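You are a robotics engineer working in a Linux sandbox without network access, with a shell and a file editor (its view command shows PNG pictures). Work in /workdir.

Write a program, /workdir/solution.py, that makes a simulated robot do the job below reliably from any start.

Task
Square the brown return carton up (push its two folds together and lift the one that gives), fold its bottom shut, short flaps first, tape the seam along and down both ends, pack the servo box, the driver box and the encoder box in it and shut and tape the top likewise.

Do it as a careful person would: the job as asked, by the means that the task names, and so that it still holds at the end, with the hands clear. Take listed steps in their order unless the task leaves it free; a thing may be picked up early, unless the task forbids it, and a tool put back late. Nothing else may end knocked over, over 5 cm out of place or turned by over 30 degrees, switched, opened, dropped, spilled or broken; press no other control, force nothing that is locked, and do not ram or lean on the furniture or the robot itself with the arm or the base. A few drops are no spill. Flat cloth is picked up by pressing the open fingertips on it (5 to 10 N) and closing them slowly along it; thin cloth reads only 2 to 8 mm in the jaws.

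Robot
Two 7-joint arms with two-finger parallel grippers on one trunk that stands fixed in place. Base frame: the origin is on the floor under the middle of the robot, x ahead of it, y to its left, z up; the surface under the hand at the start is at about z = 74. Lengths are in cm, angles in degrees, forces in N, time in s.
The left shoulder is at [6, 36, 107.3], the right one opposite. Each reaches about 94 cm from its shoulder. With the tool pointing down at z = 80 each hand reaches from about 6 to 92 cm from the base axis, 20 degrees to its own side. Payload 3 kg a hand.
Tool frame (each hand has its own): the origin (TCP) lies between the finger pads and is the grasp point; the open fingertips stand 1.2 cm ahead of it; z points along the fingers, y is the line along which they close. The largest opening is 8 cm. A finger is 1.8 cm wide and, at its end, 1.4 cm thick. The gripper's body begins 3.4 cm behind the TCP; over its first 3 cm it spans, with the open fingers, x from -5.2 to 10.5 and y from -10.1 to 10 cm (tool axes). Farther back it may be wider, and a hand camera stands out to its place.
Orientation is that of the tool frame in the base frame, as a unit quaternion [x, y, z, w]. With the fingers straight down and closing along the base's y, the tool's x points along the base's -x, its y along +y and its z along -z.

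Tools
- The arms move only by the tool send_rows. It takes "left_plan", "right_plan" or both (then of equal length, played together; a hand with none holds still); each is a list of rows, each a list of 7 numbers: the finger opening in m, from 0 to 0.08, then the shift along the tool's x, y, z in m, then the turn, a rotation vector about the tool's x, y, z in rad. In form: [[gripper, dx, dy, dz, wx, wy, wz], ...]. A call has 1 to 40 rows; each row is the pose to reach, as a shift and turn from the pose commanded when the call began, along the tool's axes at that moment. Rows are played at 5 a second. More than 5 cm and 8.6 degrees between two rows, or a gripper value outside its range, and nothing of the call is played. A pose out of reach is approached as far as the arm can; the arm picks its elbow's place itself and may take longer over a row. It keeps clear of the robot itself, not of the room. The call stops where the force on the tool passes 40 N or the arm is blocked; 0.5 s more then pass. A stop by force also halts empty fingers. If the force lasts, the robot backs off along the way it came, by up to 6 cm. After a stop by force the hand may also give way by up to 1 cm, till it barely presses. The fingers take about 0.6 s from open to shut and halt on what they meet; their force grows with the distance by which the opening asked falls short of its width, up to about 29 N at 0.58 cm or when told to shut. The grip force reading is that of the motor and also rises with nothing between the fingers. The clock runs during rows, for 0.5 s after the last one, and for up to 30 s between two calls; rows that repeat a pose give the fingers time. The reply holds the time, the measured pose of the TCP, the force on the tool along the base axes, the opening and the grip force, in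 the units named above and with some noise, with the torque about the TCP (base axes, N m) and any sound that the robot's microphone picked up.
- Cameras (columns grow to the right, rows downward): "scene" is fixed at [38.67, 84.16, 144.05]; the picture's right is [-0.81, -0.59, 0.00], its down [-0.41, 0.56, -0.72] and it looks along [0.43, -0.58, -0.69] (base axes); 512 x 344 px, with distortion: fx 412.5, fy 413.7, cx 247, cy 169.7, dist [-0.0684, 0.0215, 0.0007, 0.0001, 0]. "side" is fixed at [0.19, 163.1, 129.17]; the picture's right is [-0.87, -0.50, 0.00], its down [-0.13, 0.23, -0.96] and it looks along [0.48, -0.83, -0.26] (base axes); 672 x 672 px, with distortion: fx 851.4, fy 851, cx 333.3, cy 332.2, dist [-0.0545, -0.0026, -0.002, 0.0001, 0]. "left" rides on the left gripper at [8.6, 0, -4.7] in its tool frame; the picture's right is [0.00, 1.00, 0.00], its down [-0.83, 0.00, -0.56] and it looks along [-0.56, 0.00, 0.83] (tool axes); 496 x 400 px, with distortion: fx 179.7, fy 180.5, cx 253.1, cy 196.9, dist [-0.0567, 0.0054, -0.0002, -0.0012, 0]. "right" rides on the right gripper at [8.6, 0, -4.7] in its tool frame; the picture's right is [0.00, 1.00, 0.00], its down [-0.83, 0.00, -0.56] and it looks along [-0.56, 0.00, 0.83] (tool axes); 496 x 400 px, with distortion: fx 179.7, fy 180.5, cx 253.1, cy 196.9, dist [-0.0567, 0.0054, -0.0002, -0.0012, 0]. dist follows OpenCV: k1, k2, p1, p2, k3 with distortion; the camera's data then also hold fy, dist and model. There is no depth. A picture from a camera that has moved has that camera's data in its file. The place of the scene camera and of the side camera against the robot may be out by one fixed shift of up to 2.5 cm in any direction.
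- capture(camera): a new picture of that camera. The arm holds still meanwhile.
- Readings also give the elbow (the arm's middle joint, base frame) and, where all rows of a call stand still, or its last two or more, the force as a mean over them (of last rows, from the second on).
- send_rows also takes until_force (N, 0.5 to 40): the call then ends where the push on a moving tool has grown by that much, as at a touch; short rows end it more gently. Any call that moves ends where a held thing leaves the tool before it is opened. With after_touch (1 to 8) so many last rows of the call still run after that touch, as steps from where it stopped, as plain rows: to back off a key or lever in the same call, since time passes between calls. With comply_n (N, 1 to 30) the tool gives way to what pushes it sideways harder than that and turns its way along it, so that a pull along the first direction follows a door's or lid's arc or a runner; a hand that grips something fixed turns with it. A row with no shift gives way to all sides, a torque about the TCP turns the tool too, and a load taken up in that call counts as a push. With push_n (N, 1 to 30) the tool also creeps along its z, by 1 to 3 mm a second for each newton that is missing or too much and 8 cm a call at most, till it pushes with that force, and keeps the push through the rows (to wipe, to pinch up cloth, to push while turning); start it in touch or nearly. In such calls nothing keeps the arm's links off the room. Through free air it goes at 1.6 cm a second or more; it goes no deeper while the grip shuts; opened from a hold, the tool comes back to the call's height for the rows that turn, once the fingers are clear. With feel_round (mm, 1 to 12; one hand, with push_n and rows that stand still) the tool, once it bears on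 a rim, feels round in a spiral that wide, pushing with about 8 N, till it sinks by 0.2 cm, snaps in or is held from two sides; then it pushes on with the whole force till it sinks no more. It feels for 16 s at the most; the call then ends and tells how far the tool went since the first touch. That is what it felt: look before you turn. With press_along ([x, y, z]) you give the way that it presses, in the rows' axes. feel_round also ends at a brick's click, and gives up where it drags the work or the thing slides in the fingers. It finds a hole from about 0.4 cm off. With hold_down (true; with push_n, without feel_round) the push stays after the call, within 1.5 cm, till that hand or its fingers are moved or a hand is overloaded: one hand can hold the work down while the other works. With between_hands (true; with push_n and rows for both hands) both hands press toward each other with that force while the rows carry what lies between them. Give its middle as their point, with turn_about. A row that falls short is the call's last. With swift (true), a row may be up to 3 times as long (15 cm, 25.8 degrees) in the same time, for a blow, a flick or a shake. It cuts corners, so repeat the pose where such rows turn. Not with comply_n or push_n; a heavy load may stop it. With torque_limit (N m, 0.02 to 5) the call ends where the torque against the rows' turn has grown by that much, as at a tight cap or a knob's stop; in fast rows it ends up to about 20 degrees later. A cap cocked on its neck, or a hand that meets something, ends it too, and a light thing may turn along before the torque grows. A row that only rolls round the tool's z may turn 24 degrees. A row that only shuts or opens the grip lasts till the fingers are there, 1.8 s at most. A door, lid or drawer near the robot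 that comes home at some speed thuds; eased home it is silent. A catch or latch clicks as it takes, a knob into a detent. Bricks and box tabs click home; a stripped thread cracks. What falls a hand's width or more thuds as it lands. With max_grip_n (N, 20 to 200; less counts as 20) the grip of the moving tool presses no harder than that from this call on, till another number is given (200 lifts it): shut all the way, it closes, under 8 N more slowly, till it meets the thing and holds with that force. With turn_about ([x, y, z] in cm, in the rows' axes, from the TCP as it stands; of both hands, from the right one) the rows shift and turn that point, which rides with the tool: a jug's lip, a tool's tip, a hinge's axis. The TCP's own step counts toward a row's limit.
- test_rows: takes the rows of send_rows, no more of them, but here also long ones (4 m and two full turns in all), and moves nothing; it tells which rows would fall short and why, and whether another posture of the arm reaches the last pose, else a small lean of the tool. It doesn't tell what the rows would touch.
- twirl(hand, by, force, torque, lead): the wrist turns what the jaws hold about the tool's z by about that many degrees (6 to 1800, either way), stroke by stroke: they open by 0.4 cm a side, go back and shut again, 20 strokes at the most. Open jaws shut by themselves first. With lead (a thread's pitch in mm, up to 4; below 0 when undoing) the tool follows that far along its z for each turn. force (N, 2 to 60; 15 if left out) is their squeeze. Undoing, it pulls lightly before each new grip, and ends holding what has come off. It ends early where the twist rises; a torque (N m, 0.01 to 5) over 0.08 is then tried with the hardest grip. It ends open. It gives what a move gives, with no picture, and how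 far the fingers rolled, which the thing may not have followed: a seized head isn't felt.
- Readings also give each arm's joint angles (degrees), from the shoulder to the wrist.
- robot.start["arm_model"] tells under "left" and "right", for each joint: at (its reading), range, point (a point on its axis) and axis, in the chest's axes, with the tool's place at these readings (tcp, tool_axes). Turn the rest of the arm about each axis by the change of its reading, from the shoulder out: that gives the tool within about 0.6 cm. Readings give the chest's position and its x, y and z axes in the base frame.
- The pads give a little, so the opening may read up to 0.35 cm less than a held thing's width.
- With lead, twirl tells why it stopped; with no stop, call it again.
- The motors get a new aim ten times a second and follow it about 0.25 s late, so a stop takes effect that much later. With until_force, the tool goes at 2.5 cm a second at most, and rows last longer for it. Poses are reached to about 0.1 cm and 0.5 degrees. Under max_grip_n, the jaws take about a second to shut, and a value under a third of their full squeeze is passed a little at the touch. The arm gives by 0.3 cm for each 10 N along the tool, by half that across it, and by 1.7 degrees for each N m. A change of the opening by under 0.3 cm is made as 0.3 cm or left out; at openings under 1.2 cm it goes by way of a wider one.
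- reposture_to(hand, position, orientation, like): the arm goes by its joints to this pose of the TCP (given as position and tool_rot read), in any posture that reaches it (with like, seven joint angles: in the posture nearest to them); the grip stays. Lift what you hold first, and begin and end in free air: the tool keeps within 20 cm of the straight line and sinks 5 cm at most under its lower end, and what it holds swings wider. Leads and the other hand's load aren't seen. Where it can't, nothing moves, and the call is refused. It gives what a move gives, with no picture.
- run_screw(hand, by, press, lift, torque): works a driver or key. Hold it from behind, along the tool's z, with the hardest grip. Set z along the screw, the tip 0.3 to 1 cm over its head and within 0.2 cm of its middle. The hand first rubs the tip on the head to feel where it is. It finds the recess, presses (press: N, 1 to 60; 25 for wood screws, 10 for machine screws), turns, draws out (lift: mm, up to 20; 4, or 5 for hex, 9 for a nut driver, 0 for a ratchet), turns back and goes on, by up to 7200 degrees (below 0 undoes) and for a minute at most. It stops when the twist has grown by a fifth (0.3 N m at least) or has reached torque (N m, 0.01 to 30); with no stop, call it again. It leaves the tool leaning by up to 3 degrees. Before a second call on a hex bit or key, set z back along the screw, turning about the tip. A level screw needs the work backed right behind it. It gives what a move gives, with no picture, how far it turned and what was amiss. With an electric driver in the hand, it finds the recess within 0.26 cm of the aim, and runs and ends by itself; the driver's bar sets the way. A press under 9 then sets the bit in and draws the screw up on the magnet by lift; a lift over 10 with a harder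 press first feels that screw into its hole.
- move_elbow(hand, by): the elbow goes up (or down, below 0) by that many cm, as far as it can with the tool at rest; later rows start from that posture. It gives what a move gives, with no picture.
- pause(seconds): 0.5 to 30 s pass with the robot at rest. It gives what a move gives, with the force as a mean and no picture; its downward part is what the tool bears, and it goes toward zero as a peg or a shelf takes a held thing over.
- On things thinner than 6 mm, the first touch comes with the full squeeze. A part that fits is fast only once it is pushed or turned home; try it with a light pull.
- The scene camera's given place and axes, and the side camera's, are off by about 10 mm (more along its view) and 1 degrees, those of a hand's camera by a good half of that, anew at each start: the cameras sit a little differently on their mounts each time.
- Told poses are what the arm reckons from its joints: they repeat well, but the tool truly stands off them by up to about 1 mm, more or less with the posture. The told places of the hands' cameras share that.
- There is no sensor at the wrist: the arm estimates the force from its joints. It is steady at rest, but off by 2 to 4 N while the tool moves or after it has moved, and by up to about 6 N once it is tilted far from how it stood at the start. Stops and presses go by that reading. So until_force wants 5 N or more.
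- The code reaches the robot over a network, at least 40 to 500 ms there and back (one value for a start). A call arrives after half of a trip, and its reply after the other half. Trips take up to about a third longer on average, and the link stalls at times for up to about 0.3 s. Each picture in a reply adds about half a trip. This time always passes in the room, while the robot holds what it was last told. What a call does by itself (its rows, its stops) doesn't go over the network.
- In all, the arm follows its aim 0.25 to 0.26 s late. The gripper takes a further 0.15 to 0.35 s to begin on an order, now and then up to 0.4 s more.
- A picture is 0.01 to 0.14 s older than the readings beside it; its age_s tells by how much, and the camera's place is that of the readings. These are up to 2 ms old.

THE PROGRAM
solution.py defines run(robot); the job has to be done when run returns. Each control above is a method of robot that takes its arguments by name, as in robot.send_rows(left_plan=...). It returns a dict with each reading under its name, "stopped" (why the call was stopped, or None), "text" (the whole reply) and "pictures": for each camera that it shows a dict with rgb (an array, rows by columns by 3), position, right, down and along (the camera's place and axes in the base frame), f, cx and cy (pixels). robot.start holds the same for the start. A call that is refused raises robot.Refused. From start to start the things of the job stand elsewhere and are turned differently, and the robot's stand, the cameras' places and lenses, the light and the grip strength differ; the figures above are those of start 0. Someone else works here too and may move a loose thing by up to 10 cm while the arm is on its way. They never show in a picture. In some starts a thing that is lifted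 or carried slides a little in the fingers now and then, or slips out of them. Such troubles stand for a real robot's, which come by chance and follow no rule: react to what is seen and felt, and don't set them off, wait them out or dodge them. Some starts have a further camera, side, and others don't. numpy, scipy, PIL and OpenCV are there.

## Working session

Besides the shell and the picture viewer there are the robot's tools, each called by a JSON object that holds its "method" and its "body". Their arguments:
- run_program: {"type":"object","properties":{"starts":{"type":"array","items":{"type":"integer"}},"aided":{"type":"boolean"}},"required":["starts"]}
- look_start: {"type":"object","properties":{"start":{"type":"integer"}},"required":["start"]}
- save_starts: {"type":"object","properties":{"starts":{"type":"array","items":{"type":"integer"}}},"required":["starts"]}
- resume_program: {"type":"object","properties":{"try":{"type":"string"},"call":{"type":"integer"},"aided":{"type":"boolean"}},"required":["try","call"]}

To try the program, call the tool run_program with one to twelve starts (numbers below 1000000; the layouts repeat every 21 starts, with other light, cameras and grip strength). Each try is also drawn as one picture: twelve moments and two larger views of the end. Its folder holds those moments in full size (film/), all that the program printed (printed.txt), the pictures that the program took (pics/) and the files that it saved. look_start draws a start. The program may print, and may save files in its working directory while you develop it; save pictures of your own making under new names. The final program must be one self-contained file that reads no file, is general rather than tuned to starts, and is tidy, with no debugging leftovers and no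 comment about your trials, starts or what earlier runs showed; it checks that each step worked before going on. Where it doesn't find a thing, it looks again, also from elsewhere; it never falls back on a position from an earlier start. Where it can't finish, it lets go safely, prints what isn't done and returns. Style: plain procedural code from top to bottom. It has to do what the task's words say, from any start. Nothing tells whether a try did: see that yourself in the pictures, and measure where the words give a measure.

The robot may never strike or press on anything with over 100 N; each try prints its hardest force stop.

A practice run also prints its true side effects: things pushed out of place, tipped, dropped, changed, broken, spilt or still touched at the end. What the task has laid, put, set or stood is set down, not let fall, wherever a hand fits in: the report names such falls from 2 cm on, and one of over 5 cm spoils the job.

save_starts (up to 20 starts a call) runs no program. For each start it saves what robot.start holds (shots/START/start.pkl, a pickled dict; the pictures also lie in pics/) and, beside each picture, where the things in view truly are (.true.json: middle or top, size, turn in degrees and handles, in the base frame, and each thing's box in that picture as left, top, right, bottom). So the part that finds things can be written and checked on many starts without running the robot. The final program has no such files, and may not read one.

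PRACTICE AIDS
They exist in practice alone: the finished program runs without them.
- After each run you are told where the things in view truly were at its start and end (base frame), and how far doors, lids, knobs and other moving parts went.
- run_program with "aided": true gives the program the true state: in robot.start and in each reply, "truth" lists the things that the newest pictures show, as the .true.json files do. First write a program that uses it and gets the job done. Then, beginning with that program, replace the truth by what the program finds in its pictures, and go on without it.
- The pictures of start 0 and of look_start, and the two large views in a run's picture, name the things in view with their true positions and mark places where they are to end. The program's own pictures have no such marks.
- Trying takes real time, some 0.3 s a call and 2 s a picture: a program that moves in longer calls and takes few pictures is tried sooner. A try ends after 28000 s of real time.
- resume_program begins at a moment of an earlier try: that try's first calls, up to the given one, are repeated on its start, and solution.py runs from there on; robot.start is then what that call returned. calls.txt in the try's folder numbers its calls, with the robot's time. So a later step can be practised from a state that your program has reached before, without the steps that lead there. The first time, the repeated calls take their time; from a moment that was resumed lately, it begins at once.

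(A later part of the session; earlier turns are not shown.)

```bash
cd /workdir; sed -n 1,294p src/c_job.py
```

```text
# ------------------------------------------------------------------ the boxes

def box_axes(camera_yaw, raise_camera, roll=0.0):
    """Tool axes with the camera toward that yaw and raised, then rolled about the camera's heading."""
    side = heading(camera_yaw)
    return turned(side, roll) @ leaning(-side, raise_camera, side)


def box_grip(hand, box, height, tilts):
    """The first grip across the box, among those tilts, that the hand reaches, or None."""
    yaws = sorted((box.yaw, box.yaw + 180), key=lambda yaw: abs(wrapped(yaw - 180 + 45 * SIDE[hand])))
    for raise_camera, roll in tilts:
        for yaw in yaws:
            axes = box_axes(yaw, raise_camera, roll)
            tips = max(height, TABLE + 0.3 + abs(axes[2]) @ [FINGER_WIDTH / 2, 4.8, 0])
            pose = tips_at(at_height(box.centre, tips), axes)
            if within_reach(hand, pose) and within_reach(hand, shifted(pose, 8 * Z)):
                return SimpleNamespace(pose=pose, tips=tips, raise_camera=raise_camera)
    return None


def packing_grip(hand, name, box):
    """A grip at the very top of the box, so that the box reaches far into the carton."""
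    return box_grip(hand, box, TABLE + size_of(name, box.toppled)[2] - 1.05, [(9, 0)])


def shut_jaws(hand, name):
    """Grips the gun hard and a box gently; tells the opening."""
    return set_jaws(hand, 0.0, max_grip=200 if name == GUN else 20)


def pick_up(hand, name, pose, width):
    """Comes down with open jaws to that pose and shuts them on a thing of that width, if it still lies there."""
    now.opening[hand] = min(width + (2.8 if name == GUN else 2.2), 8.0)
    travel(hand, shifted(pose, 5 * Z), pose[0][2] + 10)
    if not now.seen[name].toppled and not still_there(photo(hand), name):
        raise Trouble('the %s has been moved' % name)
    if move(hand, pose, step=0.5, until_force=12):
        raise Trouble('the fingers came down on the ' + name)
    if abs(shut_jaws(hand, name) - width) > 0.5:
        set_jaws(hand, width + 2.2)
        raise Trouble('the jaws missed the ' + name)
    now.held[hand] = SimpleNamespace(name=name, pose=pose, width=width)


def release(hand, gap):
    set_jaws(hand, now.held.pop(hand).width + gap)


def put_down(hand, pose, height):
    """Carries what the hand holds to that pose, lifted by that height, and leaves it there."""
    name = now.held[hand].name
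    move(hand, *over_the_top(hand, shifted(pose, 1.2 * Z), pose[0][2] + height), step=2.5, turn=5)
    move(hand, pose, step=0.4, until_force=14)
    release(hand, 2.2)
    move(hand, shifted(now.pose[hand], 8 * Z))
    now.seen[name] = thing_at(pose[0] + 4 * (name == GUN) * X, 0.0)


def drag_box(hand, name, box, way):
    """Draws a box that cannot be gripped where it lies that way, with the fingertips on its lid."""
    near_edge = box.centre + (1.0 + 1.8 * (way @ box.along) ** 2) * way
    on_lid = tips_at(at_height(near_edge, TABLE + size_of(name, box.toppled)[2] + 0.6), leaning(way, 45, -way))
    if stretch(hand, on_lid) > 1.04:
        raise Trouble('the %s is out of reach' % name)
    now.opening[hand] = 1.5
    travel(hand, shifted(on_lid, 3 * Z + 3 * way))
    move(hand, shifted(on_lid, 1.2 * Z))
    if not move(hand, shifted(on_lid, -0.6 * Z), step=0.15, until_force=6):
        raise Trouble('the %s was not felt' % name)
    move(hand, shifted(now.pose[hand], -0.2 * Z), shifted(now.pose[hand], -0.2 * Z + 7 * way), step=0.8)
    now.seen[name] = thing_at(box.centre + 6 * way, box.yaw)


def shift_box(name, box):
    """Brings a box to a place beside the work where it is easy to reach, or nearer to one."""
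    hand = hand_for(box.centre)
    _, width, height = size_of(name, box.toppled)
    tilts = sorted(itertools.product((0, 10, 20, 30, -10, -20), (0, 8, -8, 16, -16)),
                   key=lambda tilt: abs(tilt[0]) + 2 * abs(tilt[1]))
    grip = box_grip(hand, box, TABLE + max(1.5, height - 2.2), tilts)
    if grip is None:
        return drag_box(hand, name, box, unit(at_height(SHOULDER[hand] - box.centre, 0.0)))
    for place in free_places(hand, name, box):
        down = box_grip(hand, place, grip.tips + 0.1, [(grip.raise_camera, 0)])
        if down and packing_grip(hand, name, thing_at(place.centre + X, place.yaw)):
            pick_up(hand, name, grip.pose, width)
            return put_down(hand, down.pose, 5.0)
    raise Trouble('there is no room for the ' + name)


def free_places(hand, name, box):
    """Places beside the work that are clear of the other boxes, the handiest first."""
    xs, ys = ((-1, 6, 13), range(58, 78, 3)) if hand == 'left' else ((-3, 9), [-18.5])
    others = [now.seen[other].centre for other in BOXES if other != name and other in now.seen]
    places = [thing_at([now.site[0] + x, y], yaw) for yaw in (0, 45 * SIDE[hand]) for x in xs for y in ys]
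    places = [place for place in places if all(np.linalg.norm(place.centre - other) > 11.5 for other in others)]
    return sorted(places, key=lambda place: math.dist(place.centre, box.centre) + 3 * place.centre[0] + abs(place.yaw))


def extent(box, size, direction):
    """How far an oblong of that length and width, turned as the box is, reaches that way from its middle."""
    return (size[0] * abs(box.along @ direction) + size[1] * abs(box.across @ direction)) / 2


def in_the_way(name, box):
    """Whether a box lies where the carton, the gun or the hands will need room."""
    half_x, half_y = (extent(box, BOXES[name], direction) for direction in (X, Y))
    beside = box.centre[1] - SITE_Y
    if beside < 0:
        return beside + half_y > -33.0 or (box.centre - GUN_WAITS.centre) @ GUN_WAITS.across > -3.3
    return beside - half_y < (30.0 if box.centre[0] - half_x < now.site[0] + 13 else 22.0)


def move_aside(name):
    for _ in range(4):
        box = now.seen[name] if name in now.seen and name not in now.fallen else find(name)
        if not in_the_way(name, box):
            return rest(hand_for(box.centre))
        shift_box(name, find(name))
        find(name)
    raise Trouble('the %s is still in the way' % name)


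# Each box's place along the carton, and at that place the hand's roll and the fingertips' least height over the floor.
PACKING = {'driver box': (-5.7, -16, 3.1), 'encoder box': (-0.9, -3, 3.75), 'servo box': (5.3, 22, 3.7)}


def look_inside(hand, carton, name):
    """Notes where that box lies in the carton, if it does, and where those packed before lie now."""
    views = [look_down(hand, carton.centre, back, 27, bearing) for back, bearing in ((4, -45 * SIDE[hand]), (8, 0))]
    for other in [*now.packed, name]:
        place, reach = (now.packed[other].centre, 1.8) if other in now.packed else (carton.centre, (4.2, 7.8))
        taken = [box.centre[:2] for known, box in now.packed.items() if known != other]
        for toppled in ways_to_lie(other):
            lid = shape_of(other, toppled, FLOOR - 0.1)
            guesses = search(views, lid, np.r_[place[:2], 0.0], reach, np.arange(0, 360, 6), keep=8)
            guesses = [guess for guess in guesses if all(math.dist(guess[:2], centre) > 3 for centre in taken)]
            score, fit = best_fit(views, lid, guesses[:4], [2, 2, 10]) if guesses else (0, None)
            if score > 0.62:
                now.packed[other] = thing_at(fit, fit[2], toppled)
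                break
    if name not in now.packed:    # lying askew or on another box, it is known by its colours alone
        grid, colour = likeness(views, name)
        colour *= (abs((grid - carton.centre) @ carton.along) < 9) & (abs((grid - carton.centre) @ carton.across) < 5)
        if colour.max() > 0.16:
            now.packed[name] = thing_at(grid[colour == colour.max()][0], carton.yaw + 90)
    rest(hand)
    return name in now.packed


def packing_pose(name, size, carton):
    """The pose that sets a box across the carton, clear of those packed before, and how far it may stay above that."""
    def gaps(along):
        return {other: abs((box.centre - carton.centre) @ carton.along - along) - size[1] / 2
                - extent(box, size_of(other, box.toppled), carton.along) for other, box in now.packed.items()}

    def crowding(along):
        """Beside a high box there should also be room for a finger."""
        return 1e-3 * abs(along - PACKING[name][0]) + sum(
            20 * max(0.65 - gap, 0) ** 2 + (size_of(other, now.packed[other].toppled)[2] > 3.6) * max(2 - gap, 0) ** 2
            for other, gap in gaps(along).items())

    places, rolls, heights = zip(*PACKING.values())
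    along = min(np.linspace(places[0], places[-1], 111), key=crowding)
    tips = FLOOR + max(np.interp(along, places, heights), size[2] - 0.5)
    pose = tips_at(at_height(carton.centre + along * carton.along + 0.4 * carton.across, tips),
                   box_axes(yaw_of(carton.across), 9, np.interp(along, places, rolls)))
    return pose, 1.2 if min(gaps(along).values(), default=1) > 0 else 4.0


def fetch(name, carton):
    """Picks a box up, having brought it clear of the carton's flaps and within reach; tells the hand and the size."""
    for _ in range(5):
        box = find(name)
        hand, size = hand_for(box.centre), size_of(name, box.toppled)
        grip = packing_grip(hand, name, box)
        if all(abs((box.centre - carton.centre) @ way) < half + FLAP - 1 + extent(box, (6, 20), way)
               for way, half in ((carton.along, LENGTH / 2), (carton.across, WIDTH / 2))):
            drag_box(hand, name, box, SIDE[hand] * Y)
        elif grip is None:
            shift_box(name, box)
        else:
            pick_up(hand, name, grip.pose, size[1])
            return hand, size
    raise Trouble('the %s is out of reach' % name)


def pack(name):
    """Lowers a box into the carton until the hand's body is nearly on the rim."""
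    carton = find_carton()
    if name in now.fallen:
        box = spot(survey(), name)
        on_the_table = box and math.dist(box.centre, carton.centre) > LENGTH / 2
        if not on_the_table and look_inside('left', carton, name):
            return
    rest_both()
    hand, size = fetch(name, carton)
    expect_folds(carton.folds)
    start, (down, leeway) = now.pose[hand], packing_pose(name, size, carton)
    above = at_height(down[0], RIM['top'] + 10), down[1]
    move(hand, shifted(start, Z), step=0.5)
    move(hand, (at_height(start[0], above[0][2]), start[1]), above, step=3, turn=6)
    move(hand, down, step=0.5, until_force=9)
    if now.pose[hand][0][2] > down[0][2] + leeway:
        raise Trouble('the %s did not go into the carton' % name)
    release(hand, 0.6)
    del now.seen[name]
    move(hand, shifted(now.pose[hand], 2 * Z - down[1][:, 2]), step=0.6)
    move(hand, shifted(now.pose[hand], 12 * Z), step=2)
    if not look_inside(hand, carton, name):
        now.fallen.add(name)
        raise Trouble('the %s was not seen in the carton' % name)


# ------------------------------------------------------------------ the tape gun

GUN_GRIP = np.array([-4.3, -1.8, 0.0])    # in the gun's frame: x to its head, z up while it lies
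GUN_ROLLER = np.array([14.15, -5.15, 0.0])
GUN_HEIGHT = TABLE + 2.9
GUN_IN_HAND = turned(Y, 17.5) @ DOWN    # the gun's weight swings its handle up against the camera
GUN_WAITS = thing_at([86.3, -19.2], 22.0)    # it is held over this place while the left hand slides the carton


def gun_grip(gun):
    """The right hand's pose on the handle of the gun when that lies there."""
    axes = turned(Z, gun.yaw)
    return at_height(gun.centre + axes @ GUN_GRIP, GUN_HEIGHT), axes @ leaning(-X, 16.5, -X)


def turn_gun_over(gun):
    """Lifts the toppled gun by the end of its handle until it hangs, and lays it down on its other side."""
    tail = at_height(gun.centre + turned(Z, gun.yaw) @ [-13.2, 1.8, 0], TABLE + 2.2)
    camera = 1 if within_reach('right', (tail, tool_axes(-Z, gun.along))) else -1    # toward the head, or away
    pick_up('right', GUN, (tail, tool_axes(-Z, camera * gun.along)), 2.25)
    hanging = at_height(gun_park().centre - 1.8 * Y, TABLE + 32), leaning(-X, 45, -camera * X)
    move('right', *over_the_top('right', hanging, TABLE + 33), step=1.5, turn=4)
    move('right', shifted(hanging, -6 * Z), step=0.4, until_force=6)
    top = now.pose['right'][0]
    length = top[2] - TABLE
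    move('right', *[(at_height(top - (length + 3) * sin(tilt) * X, TABLE + length * cos(tilt) + 2.9 * sin(tilt)),
                     leaning(-X, 45 - tilt / 2, -camera * X)) for tilt in range(3, 91, 3)])
    release('right', 2.2)
    move('right', shifted(now.pose['right'], 8 * Z))
    now.seen[GUN] = thing_at(now.pose['right'][0] + 14 * X, 0.0)


def find_gun():
    """Finds the gun, and turns it over if it lies on its wrong side."""
    for _ in range(3):
        gun = find(GUN)
        if not gun.toppled:
            return gun
        turn_gun_over(gun)
    raise Trouble('the tape gun lies on its wrong side')


def take_gun():
    if 'right' not in now.held:
        gun = find_gun()
        pick_up('right', GUN, gun_grip(gun), 2.25)
        now.gun_home = now.gun_home or gun
        move('right', shifted(now.pose['right'], 2.5 * Z), step=0.5)


def lay_gun(place):
    """Sees to it that the gun lies at that place."""
    for _ in range(3):
        if 'right' in now.held:
            put_down('right', gun_grip(place), 2.5)
        gun = find_gun()
        if now.gun_home and np.linalg.norm(gun.centre - place.centre) < 2.5 and abs(wrapped(gun.yaw - place.yaw)) < 12:
            return rest('right')
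        take_gun()
    raise Trouble('the tape gun does not lie where it should')


def gun_park():
    return thing_at([now.site[0] + 18, -7.5], 0.0)


def park_gun():
    take_gun()
    lay_gun(gun_park())


def roller_at(point, seam, slope):
    """The right hand's pose with the gun's roller there and its handle sloping from upright toward seam."""
    head = -Z * cos(slope) - seam * sin(slope)
    back = -seam * cos(slope) + Z * sin(slope)
    gun_axes = np.column_stack([head, back, np.cross(head, back)])
    return point - gun_axes @ (GUN_ROLLER - GUN_GRIP), gun_axes @ GUN_IN_HAND.T
```

```bash
cd /workdir; sed -n 642,842p src/c_job.py
```

```text
# ------------------------------------------------------------------ taping

TAPE_YAW = 170.0
TAPE_PLACES = [-14.1, -11.9, *range(-9, 10, 2), 11.9, 14.1]    # from the seam's middle, and on down the end walls


def gun_waiting(lift=0.0):
    """Here the gun is low over the table, and both it and the right arm are clear of the carton's way."""
    return shifted(gun_grip(GUN_WAITS), (6.6 + lift) * Z)


def wait_with_gun(*via):
    """Takes the gun through those poses to where it waits, with the elbow turned away from the left arm."""
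    move('right', *via, step=2.5, turn=5)
    place_elbow('right', outward=24.0)
    move('right', gun_waiting(), step=2.5, turn=5)


def end_hold(carton, height, along, twist=0.0):
    """The left hand's open fingers on both long flaps, that far along the seam from its middle."""
    wrist_side = heading(carton.yaw + twist)
    return tips_at(at_height(carton.centre + along * carton.along, height), leaning(wrist_side, 30, wrist_side))


def side_hold(carton, height, aside):
    """The left hand's fingers that far beside the seam."""
    return tips_at(at_height(carton.centre + aside * carton.across - 1.5 * carton.along, height),
                   leaning(carton.across, 40, carton.across))


def press_on(hold, push):
    """Brings the left hand down to that pose, and on from there until it presses with that force."""
    free = force('left')[2]
    move('left', hold, step=0.6)
    for _ in range(7):
        if force('left')[2] - free > push:
            return now.pose['left'][0][2] - hold[0][2]
        move('left', shifted(now.pose['left'], -0.15 * Z))
    raise Trouble('the flaps were not felt')


def press_flaps(carton, height, push, along=7.0):
    """Presses on both long flaps; tells the height of the fingertips at which that gives the force."""
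    now.opening['left'] = 8.0
    travel('left', end_hold(carton, height + 5.5, along), height + 9)
    return height + press_on(end_hold(carton, height, along), push)


def lift_off():
    move('left', shifted(now.pose['left'], 6 * Z), step=1.2)


def slide_carton(centre, yaw, off, askew):
    """Presses on the long flaps and slides the carton until it is no farther off and askew from that place.

    It turns best about the end that is not held, and it lags behind the hand, the more while the flaps are loose.
    Pulled along by one end, it would tip over.
    """
    def hold(way):
        axis = heading(way[3])
        return end_hold(thing_at(way[:3] + LENGTH / 2 * axis, way[3]), height, along, way[4])

    for _ in range(5):
        carton = find_carton()
        turn = yaw - carton.yaw
        if np.linalg.norm(carton.centre - centre) < off and abs(turn) < askew:
            return carton
        expect(carton.state, carton.folds, centre, yaw)
        lag = np.sign(turn) * (2 if carton.state in now.taped else 9)
        start = np.r_[carton.centre - LENGTH / 2 * carton.along, carton.yaw, 0]
        end = np.r_[centre - LENGTH / 2 * heading(yaw), yaw, lag]
        middle = start + (end - start) * ([0.6, 0.6, 0, 0, 0] if turn > 0 else [0.4, 0.4, 0, 1, 1])
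        pulled = (end - start)[:3] @ heading(middle[3]) > 1
        along = LENGTH / 2 - 0.46 * (RIM[carton.state] - TABLE) if pulled else 7.5
        height = press_flaps(carton, RIM[carton.state] + 0.4, 13, along)
        move('left', *[hold(way) for a, b in ((start, middle), (middle, end))
                       for way in np.linspace(a, b, 4 + int(math.dist(a[:3], b[:3]) / 2 + abs(b - a)[3] / 4))[1:]])
        lift_off()
    raise Trouble('the carton would not slide to its place')


def run_tape(carton):
    """Rolls the tape up the far wall, along the seam and down the near wall, and tears it off.

    Where it passes places that are still bare, it must be heard to unroll.
    """
    top, wall = RIM[carton.state] + BOARD / 2, LENGTH / 2 + BOARD + 1.1
    bare = now.bare[carton.state]
    at = np.array([-wall - 3.0, 5.0, 20.0, 0.0])    # along the seam, over the top, slope, beside the seam

    def pose(x, z, slope, aside):
        yaw = np.interp(x, [-9, 9], [min(carton.yaw, 164), max(carton.yaw, 176)])
        return roller_at(at_height(carton.centre + x * carton.along + aside * carton.across, top + z),
                         heading(yaw), slope)

    def roll(*goals, step=0.7):
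        poses = []
        for goal in goals:
            goal = np.r_[goal, at[len(goal):]]
            count = int(max(math.dist(at[:2], goal[:2]) / step, abs(goal[2] - at[2]) / 5)) + 1
            poses += [pose(*point) for point in np.linspace(at, goal, count + 1)[1:]]
            at[:] = goal
        move('right', *poses)

    def lay(points, inward):
        """Presses along the points; where no tape is heard to unroll, again, deeper or to one side."""
        lengths = [np.sign(x) * (LENGTH / 2 + BOARD - z) if inward[0] else x for x, z, _ in points]
        points = np.array([(*point, at[3]) for point in points])
        inward, aside = np.array([*inward, 0, 0]), np.array([0, 0, 0, 1])
        for i in range(len(points) - 1):
            due = {place for place in bare if lengths[i] < place < lengths[i + 1]}
            for change in (0, 0.4 * inward, 0.4 * inward + 1.2 * aside, 0.4 * inward - 1.2 * aside):
                start, end = points[i:i + 2] + change
                if not np.allclose(at, start):
                    roll(at - (1.2 if i or np.any(change) else 0) * inward, start - 1.2 * inward, step=1.2)
                now.heard.clear()
                roll(start, end)
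                if 'rip' in now.heard or not due:
                    break
            else:
                roll(at - 2.5 * inward)
                raise Trouble('the tape did not unroll')
            points += change
            bare.difference_update(due)
            if inward[1]:
                now.taped.add(carton.state)

    press_flaps(carton, top + 0.2, 12)
    move('right', gun_waiting(9), pose(*at), step=3, turn=6)
    roll((-wall - 2.0, 0.0, 8), (-wall - 1.2, -6.3, 8), step=1.5)
    lay([(-wall + 1.6, z, 8) for z in (-6.3, -2.7, -0.6)], (1, 0))
    roll((-wall + 0.5, -0.3, 8), (-wall + 0.4, 1.0, 8), (-wall + 0.7, 2.1, 7), (-9.5, 2.1, 7))
    lay([(x, 0.85, 7) for x in (-9.5, -6.5, -3.5)], (0, -1))
    hold = side_hold(carton, top, 5.7)
    move('left', shifted(now.pose['left'], 3 * Z + carton.along), step=1.5)
    move('left', shifted(now.pose['left'], 3 * Z + 10 * carton.across), shifted(hold, 4 * Z + 2 * carton.across),
         shifted(hold, 1.2 * Z))
    move('left', hold, step=0.3)
    lay([(x, at[1], slope) for x, slope in ((-3.5, 7), (1.0, 10), (5.5, 10), (10.0, 10))], (0, -1))
    roll((11.3, 1.8, 15), (wall + 0.9, 1.2, 58), (wall + 0.9, -1.3, 84), step=1)
    move('left', side_hold(carton, top + 1.2, 5.7), side_hold(carton, top + 1.2, 0.5), step=1.2)
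    press_on(side_hold(carton, top - 0.1, 0.5), 8)
    lay([(wall - 0.65, z, slope) for z, slope in ((-1.3, 84), (-4.0, 88), (-7.0, 88))], (-1, 0))
    roll((wall + 2, -6.5, 88), (wall + 2, 0.0, 70), (wall + 1, 5.0, 50), step=1.5)
    lift_off()
    rest('left')
    roll((4.0, 6.0, 25), (-wall - 3.0, 6.0, 20), step=3)
    wait_with_gun(gun_waiting(9))


def bare_places(carton):
    """Those of the tape's places at which the seam has the same hue as the board beside it.

    The top is judged from both ends, since glare can wash the tape out from one.
    """
    def contrast(hand, place):
        point = at_height(carton.centre + np.clip(place, -wall, wall) * carton.along, top - max(abs(place) - wall, 0))
        on, beside = (colours_at(views[hand], point + np.outer(np.r_[offsets, -offsets], carton.across)).mean(axis=0)
                      for offsets in (np.linspace(0.4, 1.4, 6), np.linspace(4.0, 5.5, 6)))
        return abs(on - beside)[1:].sum()

    def taped(place):
        if abs(place) < wall:
            return any(contrast(hand, place) > 0.25 for hand in HANDS)
        return contrast('left' if place > 0 else 'right', place) > 0.09

    top, wall = RIM[carton.state] + BOARD, LENGTH / 2 + BOARD
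    travel_both([looking(at_height(carton.centre + 25 * SIDE[hand] * carton.along - 11 * carton.across, top + 16),
                         at_height(carton.centre + 8 * SIDE[hand] * carton.along, top)) for hand in HANDS])
    views = {hand: photo(hand) for hand in HANDS}
    rest_both()
    return {place for place in TAPE_PLACES if not taped(place)}


def tape_seam(end, gun_place):
    """Slides the carton to where the gun reaches both ends, tapes it, slides it back and lays the gun at that place."""
    bench = np.array([max(now.site[0], 66.0), -2.0, 0.0])
    back = np.array([now.site[0], max(SITE_Y, gun_place.centre[1] + 22), 0.0])
    now.bare.setdefault(end, set(TAPE_PLACES))
    for _ in range(4):
        if end in now.taped or 'right' not in now.held and find_carton().yaw > 110:
            slide_carton(back, 88.0, 3.5, 20.0)
            rest('left')
        if end in now.taped:
            if 'right' in now.held:
                move('right', shifted(gun_grip(gun_park()), 5 * Z), step=2.5)
            lay_gun(gun_place)
            now.bare[end] = bare_places(now.carton)
            if not now.bare[end]:
                return
        take_gun()
        wait_with_gun((at_height(now.pose['right'][0], gun_waiting()[0][2]), now.pose['right'][1]))
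        carton = slide_carton(bench, TAPE_YAW, 2.5, 9.0)
        expect_folds(carton.folds)
        run_tape(carton)
    raise Trouble('the tape does not cover the seam and both ends')


# ------------------------------------------------------------------ the job
```

```bash
cd /workdir; cat src/b_look.py; sed -n 1,150p src/b_things.py
```

```text
# ------------------------------------------------------------------ pictures

CAMERA = np.array([8.6, 0.0, -4.7])    # in the tool's frame
CAMERA_SLANT = 34.2
# Eye and target of the left and of the right camera. The views differ in heading and slant.
SURVEY = [
    (((50, 46, 111), (72, 46, 74)), ((50, -14, 111), (72, -10, 74))),
    (((56, 70, 108), (76, 48, 74)), ((56, 8, 108), (76, -10, 74))),
    (((74, 72, 106), (76, 48, 74)), ((59, -14, 109), (65, -12, 74))),
    (((66, 38, 112), (72, 35, 74)), ((70, -26, 105), (75, 0, 74))),
    (((54, 24, 108), (74, 48, 74)), ((56, -30, 106), (76, -4, 74))),
    (((50, 38, 102), (88, 30, 78)), ((50, -6, 102), (88, 12, 78))),
]


def looking(eye, target):
    """The pose in which a hand's camera at eye shows the target a little above the picture's middle."""
    sight = np.subtract(target, eye, dtype=float)
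    back = -unit(at_height(sight, 0.0))
    axes = leaning(back, math.degrees(math.acos(-unit(sight)[2])) + 8 - CAMERA_SLANT, back)
    return eye - axes @ CAMERA, axes


def picture(hand, shot):
    """A hand camera's picture without distortion, with its colours and edges worked out."""
    lens = np.array([[shot['f'], 0, shot['cx']], [0, shot['fy'], shot['cy']], [0, 0, 1]])
    rows, columns = shot['rgb'].shape[:2]
    maps = cv2.initUndistortRectifyMap(lens, np.array(shot['dist'], float), None, lens, (columns, rows), cv2.CV_32F)
    rgb = cv2.remap(np.asarray(shot['rgb'], np.float32), *maps, cv2.INTER_CUBIC, borderMode=cv2.BORDER_REPLICATE)
    y, x = np.mgrid[:rows, :columns]
    x, y = abs(x - shot['cx']) / shot['f'], (y - shot['cy']) / shot['fy']
    clear = (y < np.where(x < 0.25, 0.62, 0.22)).astype(np.float32)    # the fingers and the hand hide the rest
    clear[[0, -1]] = clear[:, [0, -1]] = 0
    light = cv2.GaussianBlur(np.maximum(rgb, 0), (0, 0), 0.7) + 10
    channels = np.float32([[1 / 3, 1, 0], [1 / 3, -1, 1], [1 / 3, 0, -1]])    # grey, red - green, green - blue
    slope = (cv2.Sobel(light, -1, 1, 0) + 1j * cv2.Sobel(light, -1, 0, 1)) / (8 * cv2.GaussianBlur(light, (0, 0), 3))
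    slope = slope @ (channels * np.float32([1, 2.5, 2.5]))
    view = SimpleNamespace(hand=hand, lens=lens, rgb=rgb, clear=clear, colour=np.log(light) @ channels,
                           told_eye=np.array(shot['position'], float),
                           told_axes=np.column_stack([shot['right'], shot['down'], shot['along']]))
    # Edges as complex numbers of twice their normal's angle: their strength, and that levelled off at 1.
    view.edges = (slope ** 2).sum(axis=2) * clear
    view.lines = view.edges / ((abs(slope) ** 2).sum(axis=2) + 0.025 ** 2)
    mount_camera(view, now.mount[hand])
    return view


def mount_camera(view, mount):
    """Corrects the camera's told place by a shift and a turn, both in its own axes."""
    view.eye = view.told_eye + view.told_axes @ mount[:3]
    view.axes = view.told_axes @ Rotation.from_rotvec(np.radians(mount[3:])).as_matrix()


def photo(hand):
    return picture(hand, take(now.robot.capture(camera=hand))['pictures'][hand])


def pixels(view, points):
    """Where points show in a picture, as complex numbers: column and row."""
    seen = (points - view.eye) @ (view.lens @ view.axes.T).T
    return (seen[..., 0] + 1j * seen[..., 1]) / np.maximum(seen[..., 2], 1.0)


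def values_at(image, spots):
    rows, columns = image.shape[:2]
    return image[np.clip(spots.imag + 0.5, 0, rows - 1).astype(int),
                 np.clip(spots.real + 0.5, 0, columns - 1).astype(int)]


def calibrate(views):
    """Finds how one camera truly sits on its hand, from marks that pairs of its views share."""
    sift = cv2.SIFT_create(nfeatures=1500, contrastThreshold=0.012, enable_precise_upscale=True)
    marks = []
    for view in views:
        grey = cv2.normalize(np.sqrt(np.maximum(view.rgb.mean(axis=2), 0)), None, 0, 255, cv2.NORM_MINMAX, cv2.CV_8U)
        spots, looks = sift.detectAndCompute(grey, view.clear.astype(np.uint8))
        rays = np.array([(*spot.pt, 1.0) for spot in spots]) @ np.linalg.inv(view.lens).T
        marks.append((rays / np.linalg.norm(rays, axis=1)[:, None], looks))
    pairs = []
    for i, j in itertools.combinations(range(len(views)), 2):
        nearest = cv2.BFMatcher().knnMatch(marks[i][1], marks[j][1], 2)
        matches = [(best.queryIdx, best.trainIdx) for best, other in nearest if best.distance < 0.8 * other.distance]
        first, second = np.array(matches, int).reshape(-1, 2).T
        pairs.append((views[i], marks[i][0][first], views[j], marks[j][0][second]))

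    def misses(mount):
        """How far the two rays to each mark pass each other, in pixels."""
        for view in views:
            mount_camera(view, mount)
        errors = []
        for one, rays, other, other_rays in pairs:
            base, a, b = unit(other.eye - one.eye), rays @ one.axes.T, other_rays @ other.axes.T
            errors.append(np.cross(a, b) @ base * one.lens[0, 0] / np.sqrt(2.0001 - (a @ base) ** 2 - (b @ base) ** 2))
        return np.concatenate(errors)

    mount = np.zeros(6)
    for scale in (3.0, 1.0, 0.3):
        mount = least_squares(lambda mount: np.r_[misses(mount), 0.3 * mount], mount, loss='cauchy', f_scale=scale).x
    if np.sum(abs(misses(mount)) < 0.6) < 60 or abs(mount).max() > 3:
        raise Trouble('the camera on the %s hand could not be calibrated' % views[0].hand)
    now.mount[views[0].hand] = mount


# ------------------------------------------------------------------ finding the things

GUN, FLAT = 'tape gun', 'flat carton'
# How far the left, right, far and near flap are folded in.
UNFOLDED, FOLDED, SHUT, SPREAD = (0, 0, 0, 0), (88, 88, 38, 38), (90, 90, 90, 90), (-65, -65, -52, -52)
GUN_PLATE = [(8.0, 4.1), (-4.0, 3.7), (-4.0, -2.1), (6.7, -2.2), (14.6, 4.3)]    # on top when the gun is toppled
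DEPTH = WALL / 2 + FLAP    # from the middle of the walls to the tips of unfolded flaps
TOPS = {**{name: size[2] for name, size in BOXES.items()}, GUN: 5.35, FLAT: 0.9}


def strokes(points, height):
    """Thin blocks that stand for an edge through those points."""
    points = [at_height(point, height) for point in points]
    return [np.array([a, b - a, 0.02 * unit(np.cross(b - a, Z)), 0.02 * Z]) for a, b in zip(points, points[1:])]


def ring(x, y, radius, angles):
    """An arc on the upper face of the gun's roll."""
    return strokes([[x, y, 0] + radius * heading(angle) for angle in angles], TABLE + TOPS[GUN])


def size_of(name, toppled):
    length, width, height = BOXES[name]
    return (length, height, width) if toppled else (length, width, height)


def shape_of(name, toppled=False, ground=TABLE):
    """A thing as it lies at the start, or toppled: the gun on its other side, a box on a long side."""
    if name == GUN and toppled:
        blocks = [block((-15.25, -4.0), (0.78, 2.82), (TABLE + 0.9, TABLE + 3.2))]
        blocks += strokes(GUN_PLATE, TABLE + 5.5) + ring(3.7, -0.92, 5.35, range(195, 346, 25))
    elif name == GUN:
        blocks = [block((-15.25, -2.5), (-2.82, -0.78), (TABLE + 1.75, TABLE + 4.05))]
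        blocks += ring(3.7, 0.92, 3.62, np.linspace(0, 360, 17)) + ring(3.7, 0.92, 5.35, np.linspace(0, 360, 17))
    elif name == FLAT:
        blocks = [block(np.array([-0.5, 0.5]) * (LENGTH + WIDTH), (-DEPTH, DEPTH), (TABLE, TABLE + TOPS[name]))]
    else:
        length, width, height = size_of(name, toppled)
        ends, top = (-length / 2, length / 2), ground + height
        bottom = ground if ground == TABLE else top - 0.02    # inside the carton only its lid shows
        stripe = block(ends, (-0.43 * width, -0.335 * width), (top, top + 0.02))
        blocks = [block(ends, (-width / 2, width / 2), (bottom, top))] + ([] if toppled else [stripe])
    return lambda: blocks


def ways_to_lie(name):
    """Whether a thing may be toppled: only if it has slipped out of the fingers."""
    return (False, True) if name in now.fallen else (False,)


def thing_at(centre, yaw, toppled=False, **more):
    """Where a thing lies: along is the way of its yaw, and across points to the right of that."""
    along = heading(yaw)
    return SimpleNamespace(centre=at_height(centre, 0.0), yaw=yaw, along=along, across=np.cross(along, Z),
                           toppled=toppled, **more)


def colours_at(view, points):
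    """The colours of those points, and NaN where the view does not show them."""
    spots = pixels(view, points)
    shown = (values_at(view.clear, spots) > 0) & ((points - view.eye) @ view.axes[:, 2] > 5)
    return np.where(shown[..., None], values_at(view.colour, spots), np.nan)


def from_above(views, height):
    """A grid over the table at that height, and its colours against the table's own."""
    xs, ys = np.arange(now.edge, now.edge + 46, 0.5), np.arange(-42, 86, 0.5)
    grid = np.stack(np.meshgrid(xs, ys, [TABLE + height], indexing='ij'), axis=-1)[:, :, 0]
    total, count = np.zeros(grid.shape), np.full(grid.shape[:2], 0.05)
    for view in views:
        colours = colours_at(view, grid)
        shown = np.isfinite(colours[..., 0])
        table = colours[shown & (abs(grid[..., 0] - now.edge - 16) < 13) & (abs(grid[..., 1] - 30) < 52)]
        if len(table) > 100:
            palest = table[np.argsort(table[:, 1] + table[:, 2])[len(table) // 20:len(table) // 3]]
            weight = shown * (30 / np.linalg.norm(grid - view.eye, axis=2)) ** 3
            total += weight[..., None] * np.nan_to_num(colours - np.median(palest, axis=0))
            count += weight
    return grid, total / count[..., None]


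def likeness(views, name):
    """A grid over the table, and how much that thing's colours show round each of its places, 1 being plenty."""
    def blurred(image, radius):
        return cv2.GaussianBlur(image, (0, 0), 2 * radius, borderType=cv2.BORDER_CONSTANT)

    grid, colours = from_above(views, TOPS[name])
    red, yellow = colours[..., 1], colours[..., 2]
    if name == 'servo box':
        score = blurred(np.clip(-2 * np.maximum(red, yellow), 0, 0.5), 2)
    elif name == 'driver box':
        score = blurred(np.clip(2 * np.minimum(-red, yellow + 0.05), 0, 0.5), 2)
    elif name == 'encoder box':    # white, with a red stripe
        ground = cv2.morphologyEx(colours[..., 1:], cv2.MORPH_OPEN, np.ones((5, 5)))
        white = maximum_filter(np.linalg.norm(ground, axis=2), 5) < 0.22
        score = 20 * blurred(np.clip(red - ground[..., 0] - 0.04, 0, 0.2) * white, 1.5)
    elif name == GUN:
        score = blurred(np.clip(red - yellow, 0, 0.6), 3)
    else:
        score = blurred(np.exp(-((red - 0.17) ** 2 + (yellow - 0.22) ** 2) / 0.12 ** 2), 7)
    return grid, score


def slit_darkness(views, flat):
    """How dark the slits between the flaps are where they should lie."""
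    ends = np.r_[np.arange(5.5, 11, 0.5), -np.arange(5.5, 11, 0.5)]
    points = (at_height(flat.centre, TABLE + 1.3) + ends[:, None, None] * flat.across
              + ((WIDTH - LENGTH) / 2 + np.arange(-1.2, 1.3, 0.1))[:, None] * flat.along)
    greys = np.concatenate([colours_at(view, points)[..., 0] for view in views])
    greys = greys[np.isfinite(greys).all(axis=1)]
    return np.sum(np.median(greys, axis=1) - greys.min(axis=1))


def spot(views, name, *places):
    """Where the views show that thing lying on the table, at one of those places or elsewhere, or None."""
    def fitted(toppled):
        shape = shape_of(name, toppled)
        turns = np.arange(0, 180 if name == FLAT else 360, 10 if name in BOXES else 5)
        guesses = search(near, shape, np.r_[place[:2], 0.0], 3.0 if name in BOXES else 6.0, turns)
        return *best_fit(near, shape, guesses, [2, 2, 10], split=name == GUN), toppled

    grid, colour = likeness(views, name)
    peaks = (colour == maximum_filter(colour, 11)) & (colour > 0.04)
    for place in [*places, *grid[peaks][np.argsort(-colour[peaks])[:4]]]:
        place = at_height(place, TABLE + TOPS[name])
        near = [view for view in views if np.isfinite(colours_at(view, place)[0])]
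        near = sorted(near, key=lambda view: np.linalg.norm(view.eye - place))[:4]
        if not near:
            continue
        score, fit, toppled = max(map(fitted, ways_to_lie(name)), key=lambda found: found[0])
        hue = colour[np.linalg.norm(grid[..., :2] - fit[:2], axis=2) < 2].max(initial=0)
        if score > 0.55 and hue > 0.04:
            both_ways = [thing_at(fit, wrapped(fit[2] + turn), toppled, score=score) for turn in (0, 180)]
            now.seen[name] = max(both_ways, key=partial(slit_darkness, near)) if name == FLAT else both_ways[0]
            return now.seen[name]
    return None


def still_there(view, name):
    """Whether a picture from just over the grip shows the thing where it was seen."""
    thing, shape = now.seen[name], shape_of(name)
    if name == GUN:    # its handle is red up to the roll
        colours = colours_at(view, at_height(thing.centre + 1.8 * thing.across, TABLE + 4)
                             + np.outer([-10, -7, -4.5, 0.5], thing.along))
        return list(colours[:, 1] - colours[:, 2] > 0.45) == [True, True, True, False]
    guesses = search([view], shape, np.r_[thing.centre[:2], thing.yaw], 0.6, (-4, -2, 0, 2, 4))
    return best_fit([view], shape, guesses, [0.3, 0.3, 2])[0] > 0.35
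```

```bash
cd /workdir; cat src/*.py > solution.py; python3 -c "import ast;ast.parse(open('solution.py').read())"; awk 'length>120' solution.py | wc -l; grep -n "truth\|open(\|pickle\|DEV" solution.py; python3 -m pyflakes solution.py 2>&1 | head; wc solution.py; cp solution.py dev/solution_v1.py
```

```text
0
python3.13: No module named pyflakes
 1735 10487 81304 solution.py
```

{"method": "run_program", "body": {"starts": [1000,1001,1002,1003,1004,1005,1006,1007,1008,1009,1010,1011]}}

```text
start 1000: the program ran to its end; ended at 1120 s after 448 calls; force stops 0; side effects: none; picture: runs/099_start1000/film.png
truly, at the start (base frame, cm): brown return carton middle [72.4, 36.8, 74.2], turned -90.0 degrees; servo box middle [77.0, 56.5, 76.1], turned 119.0 degrees; brown return carton inside top [68.4, 36.7, 81.3], turned -90.0 degrees; driver box middle [72.5, 72.7, 75.5], turned 87.0 degrees; encoder box middle [76.8, -21.0, 75.7], turned -41.0 degrees; brown return carton right bottom flap middle [64.7, 19.7, 74.4], turned to -0.0 degrees (shut 90.0, open 0.0); brown return carton back bottom flap middle [64.3, 22.7, 75.1], turned to 0.0 degrees (shut 90.0, open 0.0); brown return carton back wall middle [72.4, 22.8, 75.1], turned to 178.0 degrees (shut 90.0, open 0.0); red tape gun middle [78.9, 4.1, 76.9], turned 2.0 degrees; brown return carton front bottom flap middle [64.2, 36.7, 74.2], turned to 0.0 degrees (shut 90.0, open 0.0); brown return carton left bottom flap middle [64.6, 39.7, 74.8], turned to 0.0 degrees (shut 90.0, open 0.0); brown return carton back top flap middle [80.6, 22.8, 75.1], turned to 0.0 degrees (shut 90.0, open 0.0)
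truly, at the end (base frame, cm): brown return carton middle [75.4, 25.4, 78.7], turned -93.0 degrees; servo box middle [68.9, 32.0, 76.8], turned -2.0 degrees; brown return carton inside top [68.2, 25.8, 74.8], turned -93.0 degrees; driver box middle [68.9, 19.4, 76.2], turned -3.0 degrees; encoder box middle [68.3, 25.1, 76.2], turned 177.0 degrees; brown return carton left top flap middle [68.5, 32.3, 82.9], turned to 90.0 degrees (shut 90.0, open 0.0); brown return carton left wall middle [68.7, 35.9, 78.7], turned to 89.5 degrees (shut 90.0, open 0.0); brown return carton back top flap middle [64.6, 25.9, 83.3], turned to 90.3 degrees (shut 90.0, open 0.0); brown return carton front top flap middle [71.8, 25.6, 83.3], turned to 90.3 degrees (shut 90.0, open 0.0); brown return carton back wall middle [61.0, 26.0, 78.7], turned to 90.5 degrees (shut 90.0, open 0.0); brown return carton left bottom flap middle [68.5, 32.3, 74.5], turned to 89.7 degrees (shut 90.0, open 0.0); brown return carton right top flap middle [67.8, 19.1, 82.9], turned to 90.0 degrees (shut 90.0, open 0.0); brown return carton back bottom flap middle [64.6, 25.9, 74.2], turned to 90.0 degrees (shut 90.0, open 0.0); brown return carton front bottom flap middle [71.8, 25.6, 74.2], turned to 90.0 degrees (shut 90.0, open 0.0); brown return carton right wall middle [67.7, 15.5, 78.7], turned to 89.5 degrees (shut 90.0, open 0.0); brown return carton right bottom flap middle [67.8, 19.1, 74.5], turned to 89.7 degrees (shut 90.0, open 0.0)
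truly, parts that move: brown return carton right bottom flap turns from 90 (shut) to 0 (open) degrees: -0 at the start, -0 to 162.3 on the way, 89.7 at the end; brown return carton back bottom flap turns from 90 (shut) to 0 (open) degrees: 0 at the start, 0 to 90.5 on the way, 90 at the end; brown return carton back wall turns from 90 (shut) to 0 (open) degrees: 178 at the start, 49.1 to 178 on the way, 90.5 at the end; brown return carton front bottom flap turns from 90 (shut) to 0 (open) degrees: 0 at the start, 0 to 90.5 on the way, 90 at the end; brown return carton left bottom flap turns from 90 (shut) to 0 (open) degrees: 0 at the start, 0 to 153 on the way, 89.7 at the end; brown return carton back top flap turns from 90 (shut) to 0 (open) degrees: 0 at the start, -107.2 to 90.3 on the way, 90.3 at the end; brown return carton left wall turns from 90 (shut) to 0 (open) degrees: 2 at the start, 2 to 130.9 on the way, 89.5 at the end; brown return carton left top flap turns from 90 (shut) to 0 (open) degrees: 0 at the start, -136.9 to 122.8 on the way, 90 at the end
The carton is packed and taped.

start 1001: the program ran to its end; ended at 1133 s after 454 calls; force stops 0; side effects: none; picture: runs/099_start1001/film.png
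truly, at the start (base frame, cm): brown return carton middle [74.4, 26.5, 74.2], turned -102.0 degrees; servo box middle [82.9, 61.6, 76.1], turned 24.0 degrees; brown return carton inside top [70.6, 27.2, 81.3], turned -102.0 degrees; driver box middle [77.2, 45.1, 75.5], turned 27.0 degrees; encoder box middle [81.8, -26.1, 75.7], turned -163.0 degrees; brown return carton back wall middle [71.6, 12.7, 75.1], turned to 178.0 degrees (shut 90.0, open 0.0); brown return carton right bottom flap middle [63.4, 11.4, 74.4], turned to -0.0 degrees (shut 90.0, open 0.0); brown return carton back bottom flap middle [63.6, 14.4, 75.1], turned to 0.0 degrees (shut 90.0, open 0.0); red tape gun middle [83.2, -5.1, 76.9], turned -2.0 degrees; brown return carton back top flap middle [79.6, 11.1, 75.1], turned to 0.0 degrees (shut 90.0, open 0.0); brown return carton left bottom flap middle [67.5, 31.0, 74.8], turned to 0.0 degrees (shut 90.0, open 0.0); brown return carton front bottom flap middle [66.5, 28.1, 74.2], turned to 0.0 degrees (shut 90.0, open 0.0); brown return carton front top flap middle [82.4, 24.8, 74.2], turned to 0.0 degrees (shut 90.0, open 0.0); brown return carton left wall middle [75.0, 29.4, 74.8], turned to 2.0 degrees (shut 90.0, open 0.0); brown return carton left top flap middle [82.6, 27.8, 74.8], turned to 0.0 degrees (shut 90.0, open 0.0)
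truly, at the end (base frame, cm): brown return carton middle [75.6, 17.5, 78.7], turned -92.0 degrees; servo box middle [69.0, 23.3, 76.8], turned -1.0 degrees; brown return carton inside top [68.4, 17.8, 74.8], turned -92.0 degrees; driver box middle [69.0, 11.5, 76.2], turned 178.0 degrees; encoder box middle [68.8, 17.0, 76.0], turned -1.0 degrees; brown return carton left top flap middle [68.7, 24.2, 82.9], turned to 90.0 degrees (shut 90.0, open 0.0); brown return carton left wall middle [68.7, 27.8, 78.7], turned to 88.8 degrees (shut 90.0, open 0.0); brown return carton back top flap middle [64.8, 17.6, 83.3], turned to 90.3 degrees (shut 90.0, open 0.0); brown return carton front top flap middle [72.0, 17.6, 83.3], turned to 90.3 degrees (shut 90.0, open 0.0); brown return carton back wall middle [61.2, 17.7, 78.7], turned to 91.2 degrees (shut 90.0, open 0.0); brown return carton left bottom flap middle [68.7, 24.2, 74.5], turned to 89.7 degrees (shut 90.0, open 0.0); brown return carton right top flap middle [68.1, 11.0, 82.9], turned to 90.0 degrees (shut 90.0, open 0.0); brown return carton back bottom flap middle [64.8, 17.6, 74.2], turned to 90.0 degrees (shut 90.0, open 0.0); brown return carton right wall middle [68.0, 7.4, 78.7], turned to 88.8 degrees (shut 90.0, open 0.0); brown return carton front bottom flap middle [72.0, 17.6, 74.2], turned to 90.0 degrees (shut 90.0, open 0.0)
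truly, parts that move: brown return carton back wall turns from 90 (shut) to 0 (open) degrees: 178 at the start, 49.4 to 178 on the way, 91.2 at the end; brown return carton right bottom flap turns from 90 (shut) to 0 (open) degrees: -0 at the start, -0 to 156.4 on the way, 89.7 at the end; brown return carton back bottom flap turns from 90 (shut) to 0 (open) degrees: 0 at the start, 0 to 90.2 on the way, 90 at the end; brown return carton back top flap turns from 90 (shut) to 0 (open) degrees: 0 at the start, -108 to 90.3 on the way, 90.3 at the end; brown return carton left bottom flap turns from 90 (shut) to 0 (open) degrees: 0 at the start, 0 to 159.8 on the way, 89.7 at the end; brown return carton front bottom flap turns from 90 (shut) to 0 (open) degrees: 0 at the start, 0 to 90 on the way, 90 at the end; brown return carton front top flap turns from 90 (shut) to 0 (open) degrees: 0 at the start, -97.2 to 90.3 on the way, 90.3 at the end; brown return carton left wall turns from 90 (shut) to 0 (open) degrees: 2 at the start, 2 to 130.6 on the way, 88.8 at the end
The carton is packed and taped.

start 1002: the program ran to its end; ended at 1127 s after 439 calls; force stops 0; side effects: none; picture: runs/099_start1002/film.png
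truly, at the start (base frame, cm): brown return carton middle [72.3, 36.0, 74.2], turned -90.0 degrees; servo box middle [62.4, 60.4, 76.1], turned -167.0 degrees; brown return carton inside top [68.3, 36.0, 81.3], turned -90.0 degrees; driver box middle [81.2, 57.5, 75.5], turned 130.0 degrees; encoder box middle [63.4, -12.8, 75.7], turned -80.0 degrees; brown return carton left bottom flap middle [64.5, 39.0, 74.8], turned to 0.0 degrees (shut 90.0, open 0.0); brown return carton front bottom flap middle [64.2, 36.0, 74.2], turned to 0.0 degrees (shut 90.0, open 0.0); brown return carton back bottom flap middle [64.2, 22.0, 75.1], turned to 0.0 degrees (shut 90.0, open 0.0); brown return carton left wall middle [72.3, 39.0, 74.8], turned to 2.0 degrees (shut 90.0, open 0.0); brown return carton right bottom flap middle [64.5, 19.0, 74.4], turned to -0.0 degrees (shut 90.0, open 0.0); brown return carton back wall middle [72.3, 22.0, 75.1], turned to 178.0 degrees (shut 90.0, open 0.0)
truly, at the end (base frame, cm): brown return carton middle [70.6, 24.0, 78.7], turned -92.0 degrees; servo box middle [63.9, 30.7, 76.8], turned -1.0 degrees; brown return carton inside top [63.4, 24.2, 74.8], turned -92.0 degrees; driver box middle [63.6, 18.0, 76.2], turned -2.0 degrees; encoder box middle [63.8, 23.5, 76.2], turned -2.0 degrees; brown return carton left top flap middle [63.6, 30.8, 82.9], turned to 90.0 degrees (shut 90.0, open 0.0); brown return carton left wall middle [63.7, 34.4, 78.7], turned to 90.3 degrees (shut 90.0, open 0.0); brown return carton back top flap middle [59.8, 24.4, 83.3], turned to 90.3 degrees (shut 90.0, open 0.0); brown return carton front top flap middle [67.0, 24.1, 83.3], turned to 90.2 degrees (shut 90.0, open 0.0); brown return carton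 back wall middle [56.2, 24.5, 78.7], turned to 89.7 degrees (shut 90.0, open 0.0); brown return carton left bottom flap middle [63.6, 30.8, 74.5], turned to 89.7 degrees (shut 90.0, open 0.0); brown return carton right top flap middle [63.3, 17.6, 82.9], turned to 90.0 degrees (shut 90.0, open 0.0); brown return carton back bottom flap middle [59.8, 24.4, 74.2], turned to 90.0 degrees (shut 90.0, open 0.0); brown return carton front bottom flap middle [67.0, 24.1, 74.2], turned to 90.0 degrees (shut 90.0, open 0.0); brown return carton right wall middle [63.1, 14.0, 78.7], turned to 90.3 degrees (shut 90.0, open 0.0); brown return carton right bottom flap middle [63.3, 17.6, 74.5], turned to 89.7 degrees (shut 90.0, open 0.0)
truly, parts that move: brown return carton left bottom flap turns from 90 (shut) to 0 (open) degrees: 0 at the start, 0 to 160 on the way, 89.7 at the end; brown return carton front bottom flap turns from 90 (shut) to 0 (open) degrees: 0 at the start, 0 to 90.6 on the way, 90 at the end; brown return carton back bottom flap turns from 90 (shut) to 0 (open) degrees: 0 at the start, 0 to 90.4 on the way, 90 at the end; brown return carton left wall turns from 90 (shut) to 0 (open) degrees: 2 at the start, 2 to 131.4 on the way, 90.3 at the end; brown return carton right bottom flap turns from 90 (shut) to 0 (open) degrees: -0 at the start, -0 to 155.6 on the way, 89.7 at the end; brown return carton back wall turns from 90 (shut) to 0 (open) degrees: 178 at the start, 48.6 to 178 on the way, 89.7 at the end; brown return carton left top flap turns from 90 (shut) to 0 (open) degrees: 0 at the start, -136.4 to 122.8 on the way, 90 at the end; brown return carton front top flap turns from 90 (shut) to 0 (open) degrees: 0 at the start, -94.3 to 90.2 on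 the way, 90.2 at the end
The carton is packed and taped.

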